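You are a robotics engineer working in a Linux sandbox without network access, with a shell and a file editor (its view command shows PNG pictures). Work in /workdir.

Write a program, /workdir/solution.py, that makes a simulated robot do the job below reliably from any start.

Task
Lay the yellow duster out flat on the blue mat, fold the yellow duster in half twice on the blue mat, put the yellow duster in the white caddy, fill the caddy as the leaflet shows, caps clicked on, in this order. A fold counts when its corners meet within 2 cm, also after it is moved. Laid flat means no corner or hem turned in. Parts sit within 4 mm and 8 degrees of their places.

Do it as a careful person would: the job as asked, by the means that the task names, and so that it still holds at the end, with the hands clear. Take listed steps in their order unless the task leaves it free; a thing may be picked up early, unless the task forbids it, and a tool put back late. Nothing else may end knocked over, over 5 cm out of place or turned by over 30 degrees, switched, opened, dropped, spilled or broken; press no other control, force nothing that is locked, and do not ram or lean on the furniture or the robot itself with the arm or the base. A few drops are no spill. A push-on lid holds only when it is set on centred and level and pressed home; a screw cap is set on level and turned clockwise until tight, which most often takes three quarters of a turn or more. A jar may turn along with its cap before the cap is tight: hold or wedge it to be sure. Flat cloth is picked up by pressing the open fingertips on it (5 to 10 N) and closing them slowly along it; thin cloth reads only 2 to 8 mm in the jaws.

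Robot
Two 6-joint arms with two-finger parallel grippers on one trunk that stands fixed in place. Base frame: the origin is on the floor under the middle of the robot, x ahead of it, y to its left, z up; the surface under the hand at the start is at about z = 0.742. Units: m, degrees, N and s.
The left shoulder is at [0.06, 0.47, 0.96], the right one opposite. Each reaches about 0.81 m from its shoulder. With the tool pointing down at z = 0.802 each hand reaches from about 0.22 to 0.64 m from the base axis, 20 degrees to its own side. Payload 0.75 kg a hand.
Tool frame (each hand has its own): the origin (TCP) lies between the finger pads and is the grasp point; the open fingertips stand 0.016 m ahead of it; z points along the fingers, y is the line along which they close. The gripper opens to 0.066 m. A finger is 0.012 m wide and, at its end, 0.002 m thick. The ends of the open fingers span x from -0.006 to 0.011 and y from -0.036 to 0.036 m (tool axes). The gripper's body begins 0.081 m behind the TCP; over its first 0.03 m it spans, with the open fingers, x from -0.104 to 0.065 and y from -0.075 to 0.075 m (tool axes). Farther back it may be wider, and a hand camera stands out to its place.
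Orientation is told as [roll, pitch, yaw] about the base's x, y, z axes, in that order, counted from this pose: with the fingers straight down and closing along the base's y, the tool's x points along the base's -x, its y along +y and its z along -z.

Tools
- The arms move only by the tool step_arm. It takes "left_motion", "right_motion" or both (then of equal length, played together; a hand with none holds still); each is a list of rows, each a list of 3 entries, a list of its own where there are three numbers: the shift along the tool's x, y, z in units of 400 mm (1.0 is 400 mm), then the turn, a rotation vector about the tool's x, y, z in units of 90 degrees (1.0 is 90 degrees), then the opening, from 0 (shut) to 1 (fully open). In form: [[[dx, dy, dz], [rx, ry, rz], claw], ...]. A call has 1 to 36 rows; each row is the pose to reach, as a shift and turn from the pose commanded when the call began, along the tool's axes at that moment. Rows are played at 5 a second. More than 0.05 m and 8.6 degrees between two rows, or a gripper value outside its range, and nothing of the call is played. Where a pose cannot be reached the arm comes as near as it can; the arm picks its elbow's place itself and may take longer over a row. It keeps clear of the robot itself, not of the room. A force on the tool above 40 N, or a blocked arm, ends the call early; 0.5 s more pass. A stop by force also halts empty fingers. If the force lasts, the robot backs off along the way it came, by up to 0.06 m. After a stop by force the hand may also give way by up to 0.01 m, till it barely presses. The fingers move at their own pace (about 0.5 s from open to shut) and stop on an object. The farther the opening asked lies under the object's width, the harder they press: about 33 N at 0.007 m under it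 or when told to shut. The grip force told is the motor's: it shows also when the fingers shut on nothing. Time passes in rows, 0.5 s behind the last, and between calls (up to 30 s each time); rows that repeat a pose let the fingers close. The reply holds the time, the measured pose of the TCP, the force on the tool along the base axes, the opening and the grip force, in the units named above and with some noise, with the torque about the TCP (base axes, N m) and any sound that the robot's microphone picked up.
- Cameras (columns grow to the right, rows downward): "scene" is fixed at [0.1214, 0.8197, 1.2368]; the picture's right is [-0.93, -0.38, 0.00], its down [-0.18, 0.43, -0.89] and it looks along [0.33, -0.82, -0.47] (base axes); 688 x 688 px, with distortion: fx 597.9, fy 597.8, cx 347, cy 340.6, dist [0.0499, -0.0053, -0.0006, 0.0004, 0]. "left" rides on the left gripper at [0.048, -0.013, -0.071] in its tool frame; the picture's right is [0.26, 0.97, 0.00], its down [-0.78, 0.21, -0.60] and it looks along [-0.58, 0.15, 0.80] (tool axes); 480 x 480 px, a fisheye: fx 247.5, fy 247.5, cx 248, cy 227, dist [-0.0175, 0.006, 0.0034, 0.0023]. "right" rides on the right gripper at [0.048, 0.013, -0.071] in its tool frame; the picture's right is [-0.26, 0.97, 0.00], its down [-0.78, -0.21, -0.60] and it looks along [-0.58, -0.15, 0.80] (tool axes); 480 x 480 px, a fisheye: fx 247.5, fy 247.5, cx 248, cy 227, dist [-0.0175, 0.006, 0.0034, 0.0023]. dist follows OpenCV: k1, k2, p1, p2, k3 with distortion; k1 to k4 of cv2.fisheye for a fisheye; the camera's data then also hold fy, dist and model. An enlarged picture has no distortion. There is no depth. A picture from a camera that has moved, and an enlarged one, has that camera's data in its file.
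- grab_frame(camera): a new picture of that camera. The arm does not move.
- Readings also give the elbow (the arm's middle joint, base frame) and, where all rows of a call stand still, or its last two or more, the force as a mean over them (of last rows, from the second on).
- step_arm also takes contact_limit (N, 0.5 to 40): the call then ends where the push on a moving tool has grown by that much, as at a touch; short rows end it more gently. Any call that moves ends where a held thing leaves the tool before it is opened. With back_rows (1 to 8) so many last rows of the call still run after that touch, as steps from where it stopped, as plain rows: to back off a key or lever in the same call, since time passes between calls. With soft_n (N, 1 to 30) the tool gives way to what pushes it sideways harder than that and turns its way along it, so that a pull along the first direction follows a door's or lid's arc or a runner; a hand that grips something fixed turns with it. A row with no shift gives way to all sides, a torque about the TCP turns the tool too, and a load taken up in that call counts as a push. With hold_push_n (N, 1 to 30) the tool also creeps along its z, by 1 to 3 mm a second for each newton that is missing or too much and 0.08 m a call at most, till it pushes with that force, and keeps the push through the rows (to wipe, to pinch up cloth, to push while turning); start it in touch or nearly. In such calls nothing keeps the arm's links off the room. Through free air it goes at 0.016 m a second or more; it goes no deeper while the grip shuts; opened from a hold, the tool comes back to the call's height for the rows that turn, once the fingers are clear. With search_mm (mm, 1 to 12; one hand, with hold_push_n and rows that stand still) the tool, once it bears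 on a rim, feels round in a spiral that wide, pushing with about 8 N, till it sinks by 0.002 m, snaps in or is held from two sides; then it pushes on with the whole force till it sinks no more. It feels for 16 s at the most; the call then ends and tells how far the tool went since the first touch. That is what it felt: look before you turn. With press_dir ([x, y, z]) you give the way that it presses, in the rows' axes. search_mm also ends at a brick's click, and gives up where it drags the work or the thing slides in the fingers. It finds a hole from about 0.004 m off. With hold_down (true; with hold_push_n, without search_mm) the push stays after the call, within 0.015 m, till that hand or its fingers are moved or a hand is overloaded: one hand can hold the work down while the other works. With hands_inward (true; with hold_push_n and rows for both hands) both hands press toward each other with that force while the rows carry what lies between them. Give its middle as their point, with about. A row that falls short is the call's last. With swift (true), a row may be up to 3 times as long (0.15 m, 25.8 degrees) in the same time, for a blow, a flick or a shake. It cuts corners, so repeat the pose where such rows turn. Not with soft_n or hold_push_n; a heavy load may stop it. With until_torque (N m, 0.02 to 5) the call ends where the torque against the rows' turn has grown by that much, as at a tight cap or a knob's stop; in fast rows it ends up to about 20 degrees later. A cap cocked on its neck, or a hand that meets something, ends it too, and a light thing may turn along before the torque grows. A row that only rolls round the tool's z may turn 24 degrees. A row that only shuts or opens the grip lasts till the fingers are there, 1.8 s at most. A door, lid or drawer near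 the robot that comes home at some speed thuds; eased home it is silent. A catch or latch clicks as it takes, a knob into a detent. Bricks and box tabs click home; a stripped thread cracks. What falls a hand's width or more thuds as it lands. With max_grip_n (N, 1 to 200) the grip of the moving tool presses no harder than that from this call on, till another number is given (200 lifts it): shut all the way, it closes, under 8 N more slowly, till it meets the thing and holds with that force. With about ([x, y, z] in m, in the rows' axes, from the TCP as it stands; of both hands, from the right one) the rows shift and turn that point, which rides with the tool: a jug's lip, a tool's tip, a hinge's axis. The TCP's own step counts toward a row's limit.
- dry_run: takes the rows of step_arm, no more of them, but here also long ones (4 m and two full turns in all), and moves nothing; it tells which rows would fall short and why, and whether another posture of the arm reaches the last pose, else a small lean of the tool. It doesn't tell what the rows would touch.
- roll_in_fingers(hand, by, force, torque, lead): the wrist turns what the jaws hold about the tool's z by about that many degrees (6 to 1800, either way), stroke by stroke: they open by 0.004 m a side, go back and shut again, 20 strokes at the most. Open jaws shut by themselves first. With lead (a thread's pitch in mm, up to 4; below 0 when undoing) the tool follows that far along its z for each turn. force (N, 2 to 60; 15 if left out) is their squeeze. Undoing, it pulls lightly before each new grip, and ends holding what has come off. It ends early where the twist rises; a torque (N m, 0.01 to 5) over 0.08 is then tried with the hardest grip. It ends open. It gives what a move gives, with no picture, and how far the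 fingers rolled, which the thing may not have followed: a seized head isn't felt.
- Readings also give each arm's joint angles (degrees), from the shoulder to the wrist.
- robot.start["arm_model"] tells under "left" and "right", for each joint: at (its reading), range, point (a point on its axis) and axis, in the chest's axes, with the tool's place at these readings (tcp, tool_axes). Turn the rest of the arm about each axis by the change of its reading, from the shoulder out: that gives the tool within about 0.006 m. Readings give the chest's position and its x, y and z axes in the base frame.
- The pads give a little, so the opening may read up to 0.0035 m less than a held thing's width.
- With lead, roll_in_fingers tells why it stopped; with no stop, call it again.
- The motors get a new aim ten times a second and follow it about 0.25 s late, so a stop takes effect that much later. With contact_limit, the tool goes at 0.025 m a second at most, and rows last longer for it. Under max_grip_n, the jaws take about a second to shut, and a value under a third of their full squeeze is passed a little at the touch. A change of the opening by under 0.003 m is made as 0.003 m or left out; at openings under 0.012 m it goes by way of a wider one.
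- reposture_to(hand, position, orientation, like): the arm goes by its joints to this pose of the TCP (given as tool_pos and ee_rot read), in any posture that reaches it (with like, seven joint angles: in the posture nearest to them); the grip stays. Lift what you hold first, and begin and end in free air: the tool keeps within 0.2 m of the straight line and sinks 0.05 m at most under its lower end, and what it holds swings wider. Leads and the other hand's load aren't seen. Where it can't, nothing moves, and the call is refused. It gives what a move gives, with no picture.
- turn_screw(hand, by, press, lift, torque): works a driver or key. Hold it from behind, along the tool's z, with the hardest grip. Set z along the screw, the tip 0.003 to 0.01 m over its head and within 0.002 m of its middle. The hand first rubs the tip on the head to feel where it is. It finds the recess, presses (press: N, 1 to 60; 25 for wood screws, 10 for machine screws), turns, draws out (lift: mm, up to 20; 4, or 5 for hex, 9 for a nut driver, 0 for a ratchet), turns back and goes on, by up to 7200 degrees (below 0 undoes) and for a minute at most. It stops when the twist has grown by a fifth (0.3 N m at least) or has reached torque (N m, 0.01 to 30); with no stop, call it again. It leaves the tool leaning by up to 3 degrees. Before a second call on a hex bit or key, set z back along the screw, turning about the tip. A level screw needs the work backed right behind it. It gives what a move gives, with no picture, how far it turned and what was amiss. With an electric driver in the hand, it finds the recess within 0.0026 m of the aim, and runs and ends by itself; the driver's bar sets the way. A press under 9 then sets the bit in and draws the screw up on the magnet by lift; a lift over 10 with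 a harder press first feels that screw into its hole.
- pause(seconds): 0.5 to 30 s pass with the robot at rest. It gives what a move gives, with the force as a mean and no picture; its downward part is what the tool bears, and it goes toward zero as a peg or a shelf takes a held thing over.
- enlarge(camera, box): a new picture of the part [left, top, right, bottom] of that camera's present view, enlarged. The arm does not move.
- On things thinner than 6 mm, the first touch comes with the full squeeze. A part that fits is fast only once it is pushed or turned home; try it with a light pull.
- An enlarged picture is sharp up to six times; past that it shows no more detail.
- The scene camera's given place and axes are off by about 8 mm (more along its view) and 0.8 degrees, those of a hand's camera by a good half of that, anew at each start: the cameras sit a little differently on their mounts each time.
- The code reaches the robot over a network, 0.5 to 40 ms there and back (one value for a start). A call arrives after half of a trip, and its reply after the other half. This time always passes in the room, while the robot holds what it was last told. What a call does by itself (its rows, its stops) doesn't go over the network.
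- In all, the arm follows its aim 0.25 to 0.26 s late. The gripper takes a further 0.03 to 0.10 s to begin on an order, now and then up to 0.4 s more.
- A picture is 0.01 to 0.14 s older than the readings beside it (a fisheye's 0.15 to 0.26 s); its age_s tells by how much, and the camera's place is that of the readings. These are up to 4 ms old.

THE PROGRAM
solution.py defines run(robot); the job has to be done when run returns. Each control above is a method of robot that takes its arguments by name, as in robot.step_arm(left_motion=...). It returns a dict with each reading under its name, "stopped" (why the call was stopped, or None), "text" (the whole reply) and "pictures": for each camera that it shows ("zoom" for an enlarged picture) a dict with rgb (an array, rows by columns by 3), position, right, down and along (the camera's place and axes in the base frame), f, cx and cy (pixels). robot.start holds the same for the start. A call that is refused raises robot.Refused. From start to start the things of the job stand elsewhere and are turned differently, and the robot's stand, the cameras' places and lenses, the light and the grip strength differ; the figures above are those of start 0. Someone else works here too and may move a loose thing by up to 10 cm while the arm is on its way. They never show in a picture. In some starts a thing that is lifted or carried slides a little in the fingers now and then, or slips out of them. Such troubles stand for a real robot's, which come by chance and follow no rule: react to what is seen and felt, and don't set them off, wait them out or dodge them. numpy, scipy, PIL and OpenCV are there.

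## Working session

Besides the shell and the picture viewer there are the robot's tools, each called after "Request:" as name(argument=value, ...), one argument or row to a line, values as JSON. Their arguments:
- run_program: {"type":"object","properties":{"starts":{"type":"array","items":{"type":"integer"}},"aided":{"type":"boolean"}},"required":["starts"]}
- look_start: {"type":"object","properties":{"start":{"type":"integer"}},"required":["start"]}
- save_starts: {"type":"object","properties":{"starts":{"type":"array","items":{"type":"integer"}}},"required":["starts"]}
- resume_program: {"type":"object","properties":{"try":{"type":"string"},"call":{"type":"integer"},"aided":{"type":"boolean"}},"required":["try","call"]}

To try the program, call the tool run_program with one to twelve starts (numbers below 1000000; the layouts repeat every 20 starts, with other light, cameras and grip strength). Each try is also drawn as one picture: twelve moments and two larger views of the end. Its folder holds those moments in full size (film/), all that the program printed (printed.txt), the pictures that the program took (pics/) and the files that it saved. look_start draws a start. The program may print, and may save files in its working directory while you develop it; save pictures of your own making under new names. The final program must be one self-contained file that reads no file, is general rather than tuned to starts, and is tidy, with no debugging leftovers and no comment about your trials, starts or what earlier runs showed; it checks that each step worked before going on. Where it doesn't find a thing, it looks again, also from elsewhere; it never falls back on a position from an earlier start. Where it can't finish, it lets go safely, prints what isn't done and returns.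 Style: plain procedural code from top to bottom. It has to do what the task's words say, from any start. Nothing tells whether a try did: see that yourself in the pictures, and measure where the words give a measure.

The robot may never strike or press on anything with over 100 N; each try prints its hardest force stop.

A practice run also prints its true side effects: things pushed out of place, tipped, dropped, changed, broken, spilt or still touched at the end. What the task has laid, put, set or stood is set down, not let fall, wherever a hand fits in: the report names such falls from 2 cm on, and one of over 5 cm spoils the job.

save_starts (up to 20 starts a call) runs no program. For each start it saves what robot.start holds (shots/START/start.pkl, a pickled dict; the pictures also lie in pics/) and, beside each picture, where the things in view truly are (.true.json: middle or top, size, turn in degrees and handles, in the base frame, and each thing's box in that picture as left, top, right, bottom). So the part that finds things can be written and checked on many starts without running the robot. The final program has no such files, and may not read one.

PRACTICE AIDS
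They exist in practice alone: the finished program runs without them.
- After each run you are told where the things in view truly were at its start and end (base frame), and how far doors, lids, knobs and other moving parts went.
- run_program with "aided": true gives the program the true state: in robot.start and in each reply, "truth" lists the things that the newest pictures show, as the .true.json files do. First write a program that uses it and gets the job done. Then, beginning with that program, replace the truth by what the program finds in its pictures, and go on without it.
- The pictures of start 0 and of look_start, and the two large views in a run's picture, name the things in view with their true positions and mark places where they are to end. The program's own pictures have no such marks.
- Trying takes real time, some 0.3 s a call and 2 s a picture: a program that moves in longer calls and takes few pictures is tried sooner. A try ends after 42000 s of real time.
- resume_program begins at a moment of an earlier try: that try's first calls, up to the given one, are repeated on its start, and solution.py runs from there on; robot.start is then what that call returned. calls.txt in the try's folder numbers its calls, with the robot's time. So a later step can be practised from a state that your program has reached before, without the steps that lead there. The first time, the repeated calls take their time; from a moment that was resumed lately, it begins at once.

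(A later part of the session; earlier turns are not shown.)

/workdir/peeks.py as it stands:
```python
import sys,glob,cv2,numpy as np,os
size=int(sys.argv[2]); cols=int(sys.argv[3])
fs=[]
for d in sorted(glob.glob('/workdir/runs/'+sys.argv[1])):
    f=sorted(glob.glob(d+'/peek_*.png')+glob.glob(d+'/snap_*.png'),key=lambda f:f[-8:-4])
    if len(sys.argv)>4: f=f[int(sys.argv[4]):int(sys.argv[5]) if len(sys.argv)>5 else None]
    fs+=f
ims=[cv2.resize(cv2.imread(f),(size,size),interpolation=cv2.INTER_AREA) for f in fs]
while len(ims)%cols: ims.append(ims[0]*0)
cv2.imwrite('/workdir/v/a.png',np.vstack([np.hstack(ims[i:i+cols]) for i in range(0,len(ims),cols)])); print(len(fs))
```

```bash
cd /workdir && ls && wc -l src/*.py && cat runs/036_start4317/dbg.txt | cut -c1-260 | tail -80
```

```text
build.py
dev
mont.py
peeks.py
pics
runs
shots
snaps.py
solution.py
src
start0
v
    30 src/a_head.py
   162 src/b_kin.py
   201 src/c_motion.py
   143 src/d_camera.py
   149 src/e_calib.py
   101 src/f_clear.py
   151 src/g_clothsee.py
   250 src/h_clothdo.py
   161 src/i_unfold.py
   149 src/j_fold.py
   278 src/k_partsee.py
   481 src/l_partdo.py
  2256 total
[87 124s] T FLAT 0.95 [305, 314, 314, 303, 428, 446] [[326, 94, 14], [631, 102, 3], [625, -212, 1], [311, -208, 1]]
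[91 134s] nip ('l', 18, -92, 0.0022, 20.4, [-0.0, 4.0, -7.0]) ('r', 18, 88, 0.0024, 19.2, [-4.0, 0.0, -6.0])
[92 135s] T pinched 0.88 [269, 316, 277, 318, 418, 419] [[342, 107, 7], [611, 101, 2], [608, -215, 1], [331, -211, 1]]
[93 138s] T hang 0.16 [63, 304, 7, 312, 305, 310] [[478, 77, 51], [541, 81, 50], [537, -223, 36], [540, -229, 38]]
[94 141s] T down 0.48 [13, 304, 6, 318, 315, 307] [[457, 90, 1], [451, 79, 3], [455, -225, 1], [450, -228, 1]]
[99 146s] T FOLD1 0.49 [12, 305, 6, 318, 315, 308] [[457, 90, 1], [451, 80, 3], [455, -225, 1], [450, -228, 1]]
[99 146s] CHECKPOINT f1 99
[101 150s] P pressed w 0.0371 f 1.0 F [-2.6, -1.3, 13.5] miss [-2.0, 0.6, -3.9]
[101 150s] T pressed 0.49 [12, 305, 6, 318, 315, 308] [[457, 90, 1], [451, 80, 3], [455, -225, 1], [450, -228, 1]]
[103 151s] P pin [ -1.3 -11.9  -0.1] w 0.0277 f 6.2 F [-3.8, -6.2, 20.6] miss [-2.4, 9.6, -3.8]
[103 151s] T pin [ -1.3 -11.9  -0.1] 0.5 [11, 311, 5, 319, 321, 309] [[457, 90, 1], [452, 80, 3], [454, -231, 2], [450, -229, 1]]
[105 152s] P pin [ 0.2 -3.9  0.7] w 0.0158 f 0.1 F [2.8, 1.2, 0.5] miss [-3.9, 1.0, -4.6]
[105 152s] T pin [ 0.2 -3.9  0.7] 0.49 [11, 306, 8, 318, 316, 308] [[457, 90, 1], [453, 80, 3], [455, -226, 1], [447, -228, 1]]
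[107 154s] P pin [ 0.9 -5.   0.7] w 0.0058 f 8.0 F [2.1, -0.4, 3.3] miss [-4.7, 2.3, -5.1]
[107 154s] T pin [ 0.9 -5.   0.7] 0.49 [11, 303, 6, 317, 313, 307] [[457, 90, 1], [453, 80, 3], [450, -223, 2], [445, -227, 1]]
[109 155s] P shut w 0.0046 f 15.8 F [1.2, -0.5, 4.8] miss [-4.8, 1.4, -5.8]
[109 155s] T shut 0.48 [11, 303, 6, 317, 313, 307] [[457, 90, 1], [453, 80, 3], [449, -223, 3], [444, -227, 2]]
[111 156s] P lifted w 0.0019 f 17.7 F [-4.1, -4.0, 1.8] miss [-1.7, 0.0, 0.1]
[111 156s] T lifted 0.48 [11, 297, 30, 317, 307, 307] [[457, 90, 1], [453, 80, 3], [448, -215, 36], [442, -227, 9]]
[113 158s] P top w 0.0019 f 17.6 F [-5.3, -6.8, -0.8] miss [-0.5, 1.0, 0.7]
[113 158s] T top 0.41 [11, 195, 192, 316, 204, 306] [[457, 90, 1], [453, 80, 3], [455, -73, 124], [446, -226, 8]]
[116 162s] P over w 0.0019 f 17.6 F [2.5, 5.1, -2.4] miss [0.1, -1.8, 1.8]
[116 162s] T over 0.31 [11, 45, 179, 208, 53, 199] [[457, 90, 1], [453, 80, 3], [454, 56, 41], [485, -116, 1]]
[118 163s] P opened w 0.0499 f 0.1 F [-1.4, -4.1, -1.2] miss [0.6, -0.6, 0.7]
[118 163s] T opened 0.32 [12, 24, 187, 208, 31, 198] [[457, 90, 1], [453, 79, 3], [463, 68, 22], [485, -116, 1]]
[120 164s] P off w 0.0499 f 0.1 F [-1.7, -3.6, -1.3] miss [0.5, 2.6, 6.8]
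[120 164s] T off 0.31 [12, 25, 187, 208, 32, 198] [[457, 90, 1], [453, 79, 3], [462, 68, 24], [485, -116, 1]]
[124 167s] T FOLD2 0.31 [12, 25, 187, 208, 32, 198] [[457, 90, 1], [453, 79, 3], [462, 68, 24], [485, -116, 1]]
[124 167s] CHECKPOINT f2 124
[124 167s] wall 766
```

```bash
cd /workdir && cat src/j_fold.py && cat dev/e12.py
```

```text
# ---------------------------------------------------------------- folding the duster and putting it away

LAYER = 0.0013


def tipped(R, toward, by):
    """Tool axes swung so that the fingers point more toward a direction of the plan."""
    return rotvec(np.radians(by) * np.cross(at_height(toward, 0), UP)) @ R


def pointing(hand, xy, height, R, toward, wish):
    """A pose with the shut fingertips at xy, swung toward a direction as nearly by the wished angle, and sideways as little, as reach and room allow."""
    room, side = obstacles(), direction(angle_of(toward) + 90)
    swings = [(by, aside) for by in np.arange(-50, 51, 2.5) for aside in np.arange(-40, 41, 2.5)]
    for by, aside in sorted(swings, key=lambda swing: (swing[0] - wish) ** 2 + V['aside'] * swing[1] ** 2):
        goal = tips_at(xy, MAT_Z + height, tipped(tipped(R, side, aside), toward, by), 0.0)
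        if reachable(hand, *goal[:2], 0.004):
            body = fine_balls(*goal[:2], 0.012)
            if gap(body, room) > 0.005 and (body[:, 2] - body[:, 3])[body[:, 3] > 0].min() > MAT_Z + 0.004:
                return goal
    dbg('unreached', hand, np.round(xy, 3), height)  #DBG
    return holding(hand, xy, height, yaw_of(R))


def folding_hand():
    return "right" if S["mat"][1] < -0.015 else "left"


def first_fold(cloth):
    """Lift the duster by the middles of its sides, so that it falls in half, and lay it down toward the robot."""
    near, far = by_nearness(cloth["corners"])
    middles = {h: (near[h] + far[h]) / 2 + V['mid_off'] * unit(far[h] - near[h]) for h in HANDS}
    across = unit(middles["left"] - middles["right"])
    found = pair_poses({h: pinch_options(h, middles[h] - SIDE[h] * V['mid_in'] * across, angle_of(across), V['mid'], 20, -SIDE[h] * 90) for h in HANDS})
    snap(cloth, found[1], 'flat')  #DBG
    if not found or not pinch(found[1]):
        return False
    tcloth('pinched')  #DBG
    end = np.array([max(S["mat"][0] - MAT_HALF[0] + 0.025, 0.30), S["mat"][1] + np.clip(SIDE[folding_hand()] * 0.075 - S["mat"][1], -0.03, 0.04)])
    start, span, ahead = end + [0.23, 0], held_span(), np.array([1.0, 0.0])
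    turn, middle = turn_z(90 - angle_of(across)), (grip_of("left")[0] + grip_of("right")[0]) / 2
    axes = {h: turn @ S["aim"][h][1] for h in HANDS}

    def ways(marks):
        return {h: [pointing(h, xy + [0, SIDE[h] * span / 2], height, axes[h], ahead, lean) for xy, height, lean in marks] for h in HANDS}

    move(ways([(middle, 0.1, 5), ((middle + start) / 2, 0.18, V['lean1']), (start, 0.18, V['lean1'])]), step=0.03, hold=2)
    tcloth('hang')  #DBG
    if not still_held():
        return False
    move(ways([(start + t * (end - start), h, lean) for t, h, lean in ((0.08, 0.145, V['lean1']), (0.35, 0.10, V['lean1']), (0.6, 0.055, V['lean1']), (0.8, 0.03, V['lean1']), (1, 0.02, V['lean1']))]), step=0.025, hold=1)
    tcloth('down')  #DBG
    let_go(HANDS)
    return True


def edge_at(cloth, near, inward):
    """The point of the outline on the line through a point, on the side that inward points away from."""
    off = cloth["outline"] - near
    return near + inward * (off[np.abs(cross(off, inward)) < 0.012] @ inward).min()


def sweep_axes(hand, points, inward):
    """The most upright tool axes, closing along inward, that reach all the points; or None."""
    for skew in (0, 7.5, 15, 22.5):
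        heading = bearing(hand, points[0]) + wrap(angle_of(inward) + 90 - bearing(hand, points[0]), 180)
        heading += skew * np.sign(wrap(bearing(hand, points[0]) - heading))
        tilt = least_tilt(hand, points, heading, 45, 0.006, V['tilt']) or least_tilt(hand, points, heading, 45, 0.006)
        if tilt is not None:
            return facing(heading, tilt)
    return None


def sweep_up(hand, edge, inward, R, layers, depth):
    """Pin all layers with one fingertip, and with the other sweep their edge up against it. Returns where they were pinned."""
    pin, thick = edge + depth * inward, layers * LAYER * V['thick']
    along = R[:2, 1] * np.sign(R[:2, 1] @ inward)

    def bearing_pose(opening):
        roll = np.degrees(np.arcsin(thick / max(opening, 3.5 * thick)))
        height = ground_at(edge) + 0.0055 * np.sqrt(1 - R[2, 2] ** 2) - 0.001 + min(thick, opening / 3.5) / 2
        return tips_at(pin - along * max(opening, 0.006) / 2, height, tipped(R, along, roll), opening)

    first = bearing_pose(depth + V['outside'])
    approach({hand: first})
    if not press_down({hand: first}, V['press']):
        return None
    peek(hand, 'pressed')  #DBG
    openings = np.linspace(first[2], 0.006, V['rows'] + 1)[1:]
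    for part in np.array_split(openings, V['calls']):  #DBG
        follow({hand: [pressed(hand, bearing_pose(opening), V['press']) for opening in part]}, max_grip_n=CLOTH_GRIP)  #DBG
        peek(hand, 'pin %s' % ((pose(hand)[0] + pose(hand)[1] @ TIP + at_height(along, 0) * width(hand) / 2 - at_height(pin, MAT_Z)) * 1000).round(1))  #DBG
    set_jaws({hand: 0.0}, hold=1, max_grip_n=CLOTH_GRIP)
    peek(hand, 'shut')  #DBG
    move({hand: tips_at(pin + 0.004 * inward, MAT_Z + 0.03, R, 0.0)}, step=0.015, hold=1)
    peek(hand, 'lifted')  #DBG
    return pin if has_cloth(hand) else None


def second_fold(cloth):
    """Take up one end of the strip, both layers, and lay it on the other end."""
    near, far = by_nearness(cloth["corners"])
    hand, first, second = folding_hand(), V['from'], OTHER[V['from']]
    inward = {h: unit(near[OTHER[h]] + far[OTHER[h]] - near[h] - far[h]) for h in HANDS}
    ends = {h: edge_at(cloth, far[h] + V['from_corner'] * unit(near[h] - far[h]), inward[h]) for h in HANDS}
    target = ends[second] + (V['depth'] + V['short']) * inward[second]
    R = sweep_axes(hand, [at_height(ends[first] + 0.01 * inward[first], MAT_Z + z) for z in (0.01, 0.05)], inward[first])
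    snap(cloth, [ends[first], target], 'strip')  #DBG
    pin = None if R is None else sweep_up(hand, ends[first], inward[first], R, 2, V['depth'])
    if pin is None:
        let_go([hand])
        return False
    length = norm(target - pin)
    way = [pointing(hand, pin + t * (target - pin), h * length, R, inward[second], lean * V['lean2'])
           for t, h, lean in ((0.1, 0.18, 0), (0.3, 0.36, 0), (0.5, 0.44, 0.2), (0.7, 0.35, 0.5), (0.9, 0.18, 0.9), (1, V['low'] / length, 1))]
    move({hand: way[:3]}, step=0.03, hold=1); peek(hand, 'top', 0.12)  #DBG
    move({hand: way[3:]}, step=0.02)
    settle([hand], 0.002, 1)
    peek(hand, 'over', 0.1)  #DBG
    set_jaws({hand: 0.05}, rows=2)
    peek(hand, 'opened', 0.1)  #DBG
    move({hand: (S["aim"][hand][0] + at_height(-0.02 * inward[second], 0.05),)}, step=0.02)
    peek(hand, 'off', 0.1)  #DBG
    return True


def put_away(cloth):
    """Take the folded duster up by its right side and draw it over the caddy's wall into the tray."""
    near, far = by_nearness(cloth["corners"])
    inward = unit(near["left"] + far["left"] - near["right"] - far["right"])
    edge = edge_at(cloth, (near["right"] + far["right"]) / 2, inward)
    depth, length = V['depth3'], np.ptp(cloth["outline"] @ inward)
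    R = sweep_axes("right", [at_height(edge + 0.01 * inward, MAT_Z + z) for z in (0.01, 0.05)], inward)
    snap(cloth, [edge], 'packet')  #DBG
    pin = None if R is None else sweep_up("right", edge, inward, R, 4, depth)
    if pin is None:
        let_go(["right"])
        return False
    R = turn_z(wrap(S["caddy"][2] + 90 - angle_of(inward))) @ R
    back, last = direction(S["caddy"][2] + 90), depth - length / 2 - 0.006
    marks = [(max(0.15, (pin - S["caddy"][:2]) @ back - 0.09), 0.05), (0.09, 0.075), (0.0, 0.075), (last + 0.01, 0.05), (last, 0.02)]
    way = [pointing("right", caddy_point([0, across]), height, R, back, 0) for across, height in marks]
    move({"right": way[:2]}, step=0.02, hold=1); peek('right', 'wall', 0.12)  #DBG
    move({"right": way[2:]}, step=0.02)
    peek('right', 'in', 0.12)  #DBG
    let_go(["right"], 0.03)
    return True
def body(robot):
    V.update(peek=1,mid=0.044,mid_in=0.013,mid_off=0.002,lean1=10,aside=2,tilt=7.5,thick=1.0,outside=0.008,press=8,rows=6,calls=3,from_corner=0.065,depth=0.028,short=0.004,lean2=30,low=0.014,depth3=0.035)
    V['from']='right'
    restore(robot,'/workdir/runs/035_start4317/ck_flat.pkl')
    cloth=find_cloth(work_centre()); tcloth('FLAT')
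    ok=first_fold(cloth); cloth=find_cloth(work_centre()); tcloth('FOLD1'); checkpoint('f1')
    if not ok: return
    ok=second_fold(cloth); cloth=find_cloth(work_centre()); tcloth('FOLD2'); checkpoint('f2')
    if cloth['share']>0.33: snap(cloth,(),'bad'); return
    put_away(cloth)
    cloth=survey(S['caddy'][:2]); tcloth('TRAY'); snap(cloth,(),'tray')
```

```bash
cd /workdir && python3 peeks.py '036_*' 300 6; ls runs/036_start4317
```

```text
13
calls.txt
ck_f1.pkl
ck_f2.pkl
cloth_0087.pkl
cloth_0099.pkl
cloth_0124.pkl
dbg.txt
film
film.png
log.pkl
peek_0102.png
peek_0104.png
peek_0106.png
peek_0108.png
peek_0110.png
peek_0112.png
peek_0114.png
peek_0117.png
peek_0119.png
peek_0121.png
pics
printed.txt
snap_0087.png
snap_0099.png
snap_0124.png
solution.py
```

View /workdir/v/a.png

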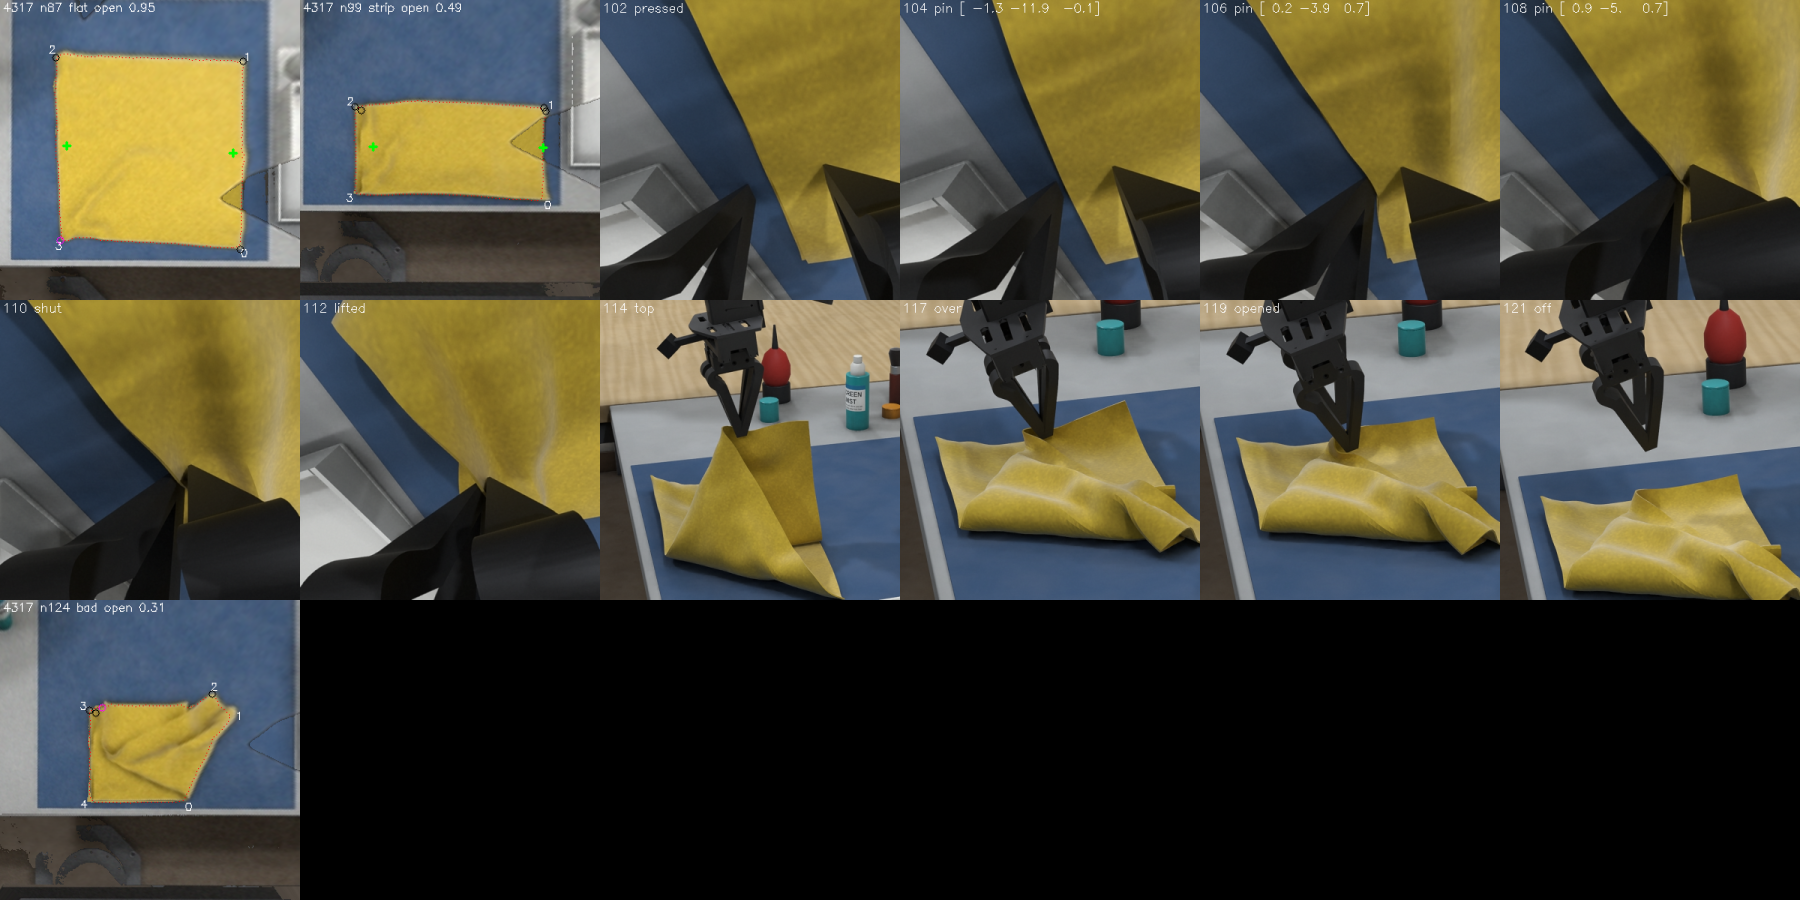

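```bash
cd /workdir && cat src/a_head.py src/c_motion.py src/h_clothdo.py
```

```text
"""Lay out and fold the duster, put it in the caddy, then stand the cleaning kit in the caddy's wells.

Lengths are in metres and angles in degrees unless a name says otherwise. All poses are true poses in
the base frame: the motion layer makes up for joint offsets, sag and friction.
"""
import cv2
import numpy as np
from scipy import ndimage
from scipy.optimize import least_squares
from scipy.spatial.transform import Rotation

HANDS = ("left", "right")
SIDE = {"left": 1, "right": -1}
OTHER = {"left": "right", "right": "left"}
UP = np.array([0.0, 0.0, 1.0])

MAT_Z = 0.742
TABLE_Z = 0.740
MAT_HALF = np.array([0.2193, 0.2143])

JAW = 0.066
TIP = np.array([0.0025, 0.0, 0.016])     # middle of the fingertips, tool frame

S = {}                                   # everything that is learnt while the program runs


class GiveUp(Exception):
    """A step cannot be finished."""


# ---------------------------------------------------------------- motion

FRICTION = np.radians([0.28, 0.27, 0.48, 0.14, 0.14, 0.34])     # how far a moving joint trails its command, without load


def begin(robot):
    start = robot.start
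    chest = np.array(start["chest position"])
    S.clear()
    S.update(robot=robot, shoulder={}, offset={}, mount={}, mount_read={}, command={}, aim={}, lead={},
             joints={}, lens=start["pictures"], gain={}, scene_fix=np.zeros(6), parts={}, tables={}, adrift=set(), clicks=0)
    S.update({"last seen": {}, "stowed": set(), "side shift": np.zeros(3)})
    for hand in HANDS:
        S["shoulder"][hand] = np.round(chest, 2) + [0.06, 0.47 * SIDE[hand], 0]
        S["offset"][hand] = np.zeros(6)
        S["lead"][hand] = np.zeros(6)
    take_readings(start)
    for hand in HANDS:
        p, R = read_pose(hand)
        picture = start["pictures"][hand]
        S["mount_read"][hand] = (R.T @ (picture["position"] - p), R.T @ camera_axes(picture))
        S["mount"][hand] = np.zeros(6)
        S["aim"][hand] = (p, R, min(start[hand + "_grip_width"], JAW))
        lose_track(hand)


def read_pose(hand):
    reply = S["reply"]
    R = Rotation.from_euler("xyz", reply[hand + "_ee_rot"], degrees=True).as_matrix() @ DOWN
    return np.array(reply[hand + "_tool_pos"]), R


def take_readings(reply):
    S["reply"] = reply
    S["clicks"] += any(sound in str(reply.get("heard")) for sound in ("click", "snap"))
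    for hand in HANDS:
        told = np.radians(np.delete(reply[hand + "_joint angles"], 2))
        S["joints"][hand] = inverse(hand, *read_pose(hand), told)


def pose(hand):
    """Where the TCP truly is, and its axes."""
    return forward(hand, S["joints"][hand] + S["offset"][hand])[:2]


def width(hand):
    return S["reply"][hand + "_grip_width"]


def tcp_for(tips, R):
    """The TCP that puts the middle of the fingertips at tips."""
    return np.asarray(tips, float) - R @ TIP


def friction(hand, q):
    return FRICTION + [0, 0.5, 0, 0, 0, 0] * np.abs(sag(hand, q))


def command_for(hand, q):
    """The pose to command so that the motors come to the angles q."""
    return forward(hand, q - sag(hand, q) + friction(hand, q) * S["lead"][hand])[:2]


def lose_track(hand, opening=None):
    """After a move that the robot ended or steered by itself, go on from where the hand is."""
    S["aim"][hand] = (*pose(hand), S["aim"][hand][2] if opening is None else opening)
    S["lead"][hand] = np.zeros(6)
    S["command"][hand] = command_for(hand, S["joints"][hand])
    S["adrift"].add(hand)


def find_track(hand):
    """In free air, command a pose outright, so that the commanded pose is known again and the wrist is not flipped."""
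    q = inverse(hand, *read_pose(hand))
    p, R = command_for(hand, q)
    try:
        reply = S["robot"].reposture_to(hand=hand, position=p.tolist(), like=np.insert(np.degrees(q), 2, 0).tolist(),
                                        orientation=Rotation.from_matrix(R @ DOWN).as_euler("xyz", degrees=True).tolist())
    except S["robot"].Refused:
        return
    take_readings(reply)
    S["command"][hand] = (p, R)
    S["adrift"].discard(hand)


def send(rows, **options):
    """Play commanded poses (position, axes, opening), as many for each hand. Returns why it stopped, or None."""
    count = len(next(iter(rows.values())))
    size = int(np.ceil(count / np.ceil(count / 36)))
    for first in range(0, count, size):
        motions = {}
        for hand, poses in rows.items():
            p0, R0 = S["command"][hand]
            motions[hand + "_motion"] = [
                [(R0.T @ (p - p0) / 0.4).tolist(), (rotlog(R0.T @ R) / (np.pi / 2)).tolist(),
                 float(np.clip(opening / JAW, 0, 1))] for p, R, opening in poses[first:first + size]]
        reply = S["robot"].step_arm(**motions, **options)
        take_readings(reply)
        stopped = reply["stopped"] or ("out of reach" if "out of reach" in reply["text"] else None)
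        for hand, poses in rows.items():
            S["command"][hand] = poses[first:first + size][-1][:2]
            if stopped or "hold_push_n" in options:
                lose_track(hand, poses[first:first + size][-1][2])
        if stopped:
            return stopped
    return None


def follow(paths, hold=0, **options):
    """Move through true poses, one a row, and then rest for hold rows."""
    rows = {}
    for hand, path in paths.items():
        before = inverse(hand, *S["aim"][hand][:2], S["joints"][hand])
        rows[hand] = []
        for p, R, opening in path:
            q = inverse(hand, p, R, before)
            lead = S["lead"][hand]
            extra = (lead - np.clip(lead, -1, 1)) * np.exp(-np.abs(q - before).max() / np.radians(12))
            S["lead"][hand] = np.clip(lead + (q - before) / np.radians(0.12), np.minimum(extra, 0) - 1, np.maximum(extra, 0) + 1)
            rows[hand].append((*command_for(hand, q - S["offset"][hand]), opening))
            before = q
        S["aim"][hand] = path[-1]
    rows = split_long_rows(rows, 3 if options.get("swift") else 1)
    return send({hand: r + [r[-1]] * hold for hand, r in rows.items()}, **options)


def blend(a, b, t):
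    return a[0] + (b[0] - a[0]) * t, a[1] @ rotvec(rotlog(a[1].T @ b[1]) * t), a[2] + (b[2] - a[2]) * t


def stride(a, b, step, turn):
    return max(norm(b[0] - a[0]) / step, np.degrees(norm(rotlog(a[1].T @ b[1]))) / turn)


def split_long_rows(rows, scale):
    last = {hand: (*S["command"][hand], r[0][2]) for hand, r in rows.items()}
    out = {hand: [] for hand in rows}
    for i in range(len(next(iter(rows.values())))):
        parts = int(max(stride(last[h], rows[h][i], 0.0495 * scale, 8.5 * scale) for h in rows)) + 1
        for hand in rows:
            out[hand] += [blend(last[hand], rows[hand][i], k / parts) for k in range(1, parts + 1)]
            last[hand] = rows[hand][i]
    return out


def move(goals, step=0.042, turn=7.2, hold=0, **options):
    """Move hands along straight lines through waypoints (position, axes, opening); None keeps a value."""
    ways = {}
    for hand, points in goals.items():
        ways[hand] = [S["aim"][hand]]
        for point in points if isinstance(points, list) else [points]:
            point = tuple(point) + (None,) * (3 - len(point))
            ways[hand].append(tuple(old if new is None else new for old, new in zip(ways[hand][-1], point)))
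    legs = max(len(way) for way in ways.values()) - 1
    for way in ways.values():
        way += [way[-1]] * (legs + 1 - len(way))
    lengths = [max(max(stride(w[i], w[i + 1], step, turn), abs(w[i + 1][2] - w[i][2]) / 0.03, 1e-3)
                   for w in ways.values()) for i in range(legs)]
    ends = np.cumsum([0] + lengths)
    count = int(np.ceil(ends[-1] + (1.0 if ends[-1] > 1 else 0)))
    pace = np.minimum(1, np.minimum(np.arange(count) + 0.7, (count - np.arange(count) - 0.5) / 1.3))
    marks = np.interp(np.cumsum(pace) / pace.sum() * ends[-1], ends, np.arange(legs + 1))
    paths = {hand: [blend(way[min(int(m), legs - 1)], way[min(int(m), legs - 1) + 1], m - min(int(m), legs - 1))
                    for m in marks] for hand, way in ways.items()}
    return follow(paths, hold, **options)


def set_jaws(openings, rows=1, hold=0, **options):
    """Open or shut the fingers over so many rows while the arms hold their commands."""
    poses = {}
    for hand, opening in openings.items():
        p, R, before = S["aim"][hand]
        poses[hand] = [(*S["command"][hand], o) for o in list(np.linspace(before, opening, rows + 1)[1:]) + [opening] * hold]
        S["aim"][hand] = (p, R, opening)
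    return send(poses, **options)


def miss(hand):
    """From where the TCP is to where it should be."""
    return S["aim"][hand][0] - pose(hand)[0]


def settle(hands, tolerance=0.001, tries=3, slack=0.0):
    """Take out what sag and friction have left of the error, in free air. The height may stay off by slack."""
    for _ in range(tries):
        rows = {}
        for hand in hands:
            p, R, opening = S["aim"][hand]
            p = p - np.clip(miss(hand)[2], -slack, slack) * UP
            if norm(p - pose(hand)[0]) < tolerance and norm(rotlog(R.T @ pose(hand)[1])) < np.radians(1):
                continue
            now = S["joints"][hand]
            q = inverse(hand, p, R, now) - S["offset"][hand]
            lead = (inverse(hand, *S["command"][hand], now) + sag(hand, now) - now) / friction(hand, now)
            way = np.sign(q - now) * (np.abs(q - now) > np.radians(0.07))
            S["lead"][hand] = np.where(way == 0, 0.8 * lead, way * np.clip(way * lead, 0.85, 3))
            rows[hand] = [(*command_for(hand, q), opening)]
        if not rows:
            return
        send(split_long_rows(rows, 1))



# ---------------------------------------------------------------- handling the duster

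V = {}  #DBG
CLOTH_GRIP = 18


def tips_at(xy, z, R, opening):
    return tcp_for(at_height(xy, z), R), R, opening


def yaw_of(R):
    """The heading of a tool, apart from its lean."""
    axis = np.cross(R[:, 2], -UP)
    upright = rotvec(unit(axis) * np.arccos(np.clip(-R[2, 2], -1, 1))) @ R
    return angle_of(-upright[:, 0])


def pinch_options(hand, xy, ridge, opening, strict=1.0, wish=None):
    """Poses for a pinch at xy whose ridge runs about along a heading, as (cost, pose), the cheapest first.

    The fingers catch best when they lean."""
    options, room = [], obstacles()
    toward, ground = bearing(hand, xy), ground_at(xy)
    for off in np.r_[-90:270:15, -7.5, 7.5, 172.5, 187.5]:
        heading = toward + wrap(ridge + off - toward)
        least = least_tilt(hand, [at_height(xy, ground + 0.01), at_height(xy, ground + 0.06)], heading, margin=0.006)
        for tilt in [] if least is None else sorted({max(least, tilt) for tilt in (0, 12, 18, 24, 27, 30, 36, 42)}):
            goal = tips_at(xy, ground + 0.0055 * np.sin(np.radians(tilt)) - 0.001, facing(heading, tilt), opening)
            clear = min(gap(fine_balls(*raised(goal, z)), room) for z in (0, 0.04))
            if clear > 0.002 and reachable(hand, *goal[:2]):
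                cost = strict * (wrap(off, 180) / 25) ** 2 + ((tilt - 18) / (40 if tilt > 18 else 14)) ** 2 + 2 * max(0, 1 - clear / 0.025) ** 2
                options.append((cost + (wrap(heading - (toward if wish is None else wish)) / 90) ** 2, goal))
    return sorted(options, key=lambda option: option[0])


def corner_options(hand, at, inward, inset, opening, strict=1.0, wish=None):
    """The fingers straddle the corner and fold it along its bisector, from which it springs flat again."""
    return pinch_options(hand, at + inset * inward, angle_of(inward), opening, strict, wish)


def pair_poses(options):
    """The cheapest pair of a left and a right option that keeps the arms apart, as (cost, poses), or None."""
    balls = {hand: [arm_balls(hand, *goal) for _, goal in options[hand][:60]] for hand in HANDS}
    pairs = sorted((options["left"][i][0] + options["right"][j][0], i, j)
                   for i in range(len(balls["left"])) for j in range(len(balls["right"])))
    for cost, i, j in pairs:
        if gap(balls["left"][i], balls["right"][j]) > 0.016:
            return cost, {"left": options["left"][i][1], "right": options["right"][j][1]}
    return None


def shifted(hands, shifts):
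    return {hand: (S["aim"][hand][0] + at_height(shifts[hand], 0),) for hand in hands}


def press_down(goals, force):
    """From just above, bring the fingertips to bear. Tells whether that went without a stop."""
    settle(list(goals), 0.002, 1)
    return not move({hand: pressed(hand, goal, force) for hand, goal in goals.items()}, step=0.008)


def nip(goals, force, gives):
    """Press the fingertips down, slide them by what the pinch takes up of the cloth, and draw them together."""
    if press_down(goals, force):
        if gives:
            move(shifted(goals, gives), step=0.006)
        for _ in range(3):
            set_jaws({hand: 0.0 for hand in goals}, hold=1, max_grip_n=CLOTH_GRIP)
            if all(width(hand) < 0.0008 or S["reply"][hand + "_grip_force"] > 0.7 * CLOTH_GRIP for hand in goals):
                break
    dbg('nip', *[(h[0], round(np.degrees(np.arccos(-g[1][2, 2]))), round(yaw_of(g[1])), width(h), S['reply'][h + '_grip_force'], (miss(h) * 1000).round().tolist()) for h, g in goals.items()])  #DBG


def approach(goals):
    """Take hands to just above their poses, and an idle hand out of the way."""
    ways = {hand: [raised(goal, 0.05), raised(goal, 0.02), raised(goal, 0.011)] for hand, goal in goals.items()}
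    travel({hand: ways.get(hand, rest_pose(hand)) for hand in HANDS})


def pinch(goals, gives=None):
    """Pinch up the duster. Tells whether every hand has cloth; if not, all let go."""
    approach(goals)
    nip(goals, 6, gives)
    missed = {hand: goal for hand, goal in goals.items() if not has_cloth(hand)}
    if missed:
        move({hand: (goal[0] + 0.02 * UP,) for hand, goal in missed.items()}, step=0.02)
        set_jaws({hand: goal[2] for hand, goal in missed.items()})
        move({hand: raised(goal, 0.011) for hand, goal in missed.items()}, step=0.02)
        nip(missed, 10, gives)
    if all(has_cloth(hand) for hand in goals):
        move({hand: (at_height(S["aim"][hand][0], goal[0][2] + 0.025), goal[1]) for hand, goal in goals.items()}, step=0.02)
    if all(has_cloth(hand) for hand in goals):
        return True
    dbg('MISSED')  #DBG
    let_go(goals)
    return False


def unpinch(goals, slides=None):
    """Press the held cloth down and spread the fingers on it, so that the ridge between them lies flat again."""
    shut = {hand: (*goal[:2], 0.0) for hand, goal in goals.items()}
    move({hand: raised(goal, 0.011) for hand, goal in shut.items()}, step=0.01)
    press_down(shut, V['unp'])
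    set_jaws({hand: goal[2] for hand, goal in goals.items()}, rows=4, hold=1)
    if slides:
        move(shifted(goals, slides), step=0.006)
    move({hand: (S["aim"][hand][0] + 0.045 * UP,) for hand in goals}, step=0.02)


def stroke(goals, slides):
    """Slide the uppermost layer of the duster with the fingertips."""
    approach(goals)
    if press_down({hand: raised(goal, 0.002) for hand, goal in goals.items()}, 2.5):
        move(shifted(goals, slides), step=0.005)
    move({hand: (S["aim"][hand][0] + 0.04 * UP,) for hand in goals}, step=0.02)


def has_cloth(hand):
    return 0.0008 < width(hand) < 0.02


def let_go(hands, opening=0.045):
    """Open the fingers and lift them off."""
    set_jaws({h: opening for h in hands})
    move({h: (S["aim"][h][0] - 0.02 * S["aim"][h][1][:, 2] + 0.04 * UP,) for h in hands}, step=0.03)


def holding(hand, xy, height, yaw, lean=10, swing=0.0):
    """A pose with the shut fingertips at xy, so high over the mat, leaning as nearly so far as the reach allows.

    It leans away from the shoulder, or with swing that much more toward the tool's own heading."""
    toward = bearing(hand, xy) + swing * wrap(yaw - bearing(hand, xy), 180)
    steepest = None
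    for tilt in sorted(np.arange(0, 66, 2.5), key=lambda tilt: abs(tilt - lean)):
        goal = tips_at(xy, MAT_Z + height, facing(toward, tilt, np.clip(wrap(yaw - toward), -150, 150)), 0.0)
        body = hand_balls(goal[0], goal[1], 0.045)
        if steepest is None or (body[:, 2] - body[:, 3])[body[:, 3] > 0.02].min() > MAT_Z + 0.006:
            if reachable(hand, goal[0], goal[1], 0.008):
                return goal
            steepest = goal if steepest is None or goal[1][2, 2] > steepest[1][2, 2] else steepest
    if swing > 0:
        return holding(hand, xy, height, yaw, lean, swing - 0.25)
    if norm(xy - S["shoulder"][hand][:2]) < 0.5:
        steepest = tips_at(xy, MAT_Z + height, facing(toward, 0, np.clip(wrap(yaw - toward), -150, 150)), 0.0)
    p = pulled_in(hand, steepest[0], steepest[1], 0)
    if norm(p - steepest[0]) > 0.004: dbg('short', hand, np.round(xy, 3), round(height, 3), norm(p - steepest[0]).round(3))  #DBG
    return p, steepest[1], 0.0


def carry(ways, step=0.04, **options):
    """Take the fingertips through waypoints (xy, height, yaw), leaning the hands apart as far as needed."""
    for lean, swing in ((10, 0), (20, 0), (30, 0), (30, 1), (35, 1), (40, 1), (40, 0.5), (45, 1)):
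        poses = {hand: [holding(hand, *point, lean, swing) for point in way] for hand, way in ways.items()}
        if way_gap(poses) > 0.015:
            break
    if lean > 10: dbg('lean', lean, swing, way_gap(poses).round(3))  #DBG
    return move(poses, step=step, **options)


def grip_of(hand):
    """Where the fingertips are meant to be, and the tool's heading."""
    p, R, _ = S["aim"][hand]
    return (p + R @ TIP)[:2], yaw_of(R)


def line_ways(marks):
    """Waypoints for two hands that hold a line.

    A mark is the line's middle, height, heading (right to left) and length."""
    (left, left_yaw), (right, right_yaw) = grip_of("left"), grip_of("right")
    first = angle_of(left - right)
    return {hand: [(np.asarray(middle) + SIDE[hand] * span / 2 * direction(heading), height, yaw + wrap(heading - first))
                   for middle, height, heading, span in marks] for hand, yaw in zip(HANDS, (left_yaw, right_yaw))}


def hang_up(middle, height, heading, slack=0.0, **options):
    """Lift the held line, turn it and take it to a place."""
    left, right = grip_of("left")[0], grip_of("right")[0]
    start, first = (left + right) / 2, angle_of(left - right)
    return carry(line_ways([(start + t * (middle - start), h * height, first + t * wrap(heading - first), norm(left - right) - slack)
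                            for t, h in ((0, 0.4), (0.15, 0.75), (0.4, 1), (0.7, 1), (1, 1))]), **options)


def held_span():
    return norm(grip_of("left")[0] - grip_of("right")[0])


def work_centre():
    """Where the middle of the flat duster is to lie: on the mat, in reach of both hands, and away from the parts."""
    slack = MAT_HALF - SIDE_LENGTH / 2 - 0.02
    return S["mat"][:2] + np.clip([0.45 - S["mat"][0], -0.015 - 0.4 * max(0.0, S["mat"][:2].sum() - 0.6)], -slack, slack)


def drag_out(hand):
    """Let the duster hang from one hand, then draw it down along the mat's diagonal."""
    side, centre = SIDE[hand], work_centre()
    start = np.array([max(centre[0] - 0.15, S["mat"][0] - 0.18), centre[1] - side * 0.14])
    for reach in np.arange(0.16, 0.0, -0.02):
        end = centre + [0.15, side * reach]
        if room_gap(holding(hand, end, 0.02, bearing(hand, end))) > 0.04:
            break
    here, yaw = grip_of(hand)
    other = {OTHER[hand]: [rest_pose(OTHER[hand])] * 3}
    move({hand: [holding(hand, here, h, yaw + t * wrap(bearing(hand, here) - yaw), 35 * t) for h, t in ((0.15, 0.2), (0.3, 0.6), (0.5, 1))], **other})
    if has_cloth(hand):
        move({hand: holding(hand, start, 0.44, bearing(hand, start), 35)}, hold=2)
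        points = [(start + t * (end - start), h) for t, h in ((0.4, 0.24), (0.85, 0.05), (1, 0.022))]
        carry({hand: [(xy, h, bearing(hand, xy)) for xy, h in points]})
    held = has_cloth(hand)
    let_go([hand])
    return held


def stretch(most):
    """Draw the hands apart till the duster is taut between them. Returns their distance then."""
    def apart(by, **options):
        return move({h: (S["aim"][h][0] + [0, SIDE[h] * by / 2, 0],) for h in HANDS}, **options)

    apart(0.016, step=0.004)
    if most > held_span() and apart(most - held_span(), step=0.005, contact_limit=5):
        dbg('taut', round(held_span(), 3))  #DBG
        for hand in HANDS:
            find_track(hand)
        return held_span() - 0.006
    return held_span()


def lay_down(start, end, height, heading, span, hold=0):
    """Draw the hanging duster down from start to end, with the held line clear of what stands about."""
    room = obstacles()
    for slack, aside in [(slack, aside) for slack in np.arange(0, max(0.001, span - 0.29), 0.02) for aside in (0, 0.012, -0.012, 0.024, -0.024)]:
        ways = line_ways([(start + t * (end - start + [0, aside]), max(0.022, h * height), heading, span - min(1, 1.3 * t) * slack)
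                          for t, h in ((0.05, 0.88), (0.45, 0.46), (0.86, 0.11), (1, 0))])
        if span < 0.3 or min(gap(fine_balls(*holding(hand, *point)[:2], 0.045), room) for hand in HANDS for point in ways[hand][1:]) > 0.012:
            break
    carry(ways, step=0.035, hold=hold)
    dbg('laid', round(slack + abs(aside), 3), *[(width(h), (miss(h) * 1000).round().tolist()) for h in HANDS])  #DBG


def still_held():
    """Tells whether both hands still have the duster. If only one has, that one lays it down."""
    holders = [hand for hand in HANDS if has_cloth(hand)]
    if len(holders) < 2:
        dbg('LOST', holders)  #DBG
        let_go([hand for hand in HANDS if hand not in holders])
    if len(holders) == 1:
        drag_out(holders[0])
    return len(holders) == 2
```

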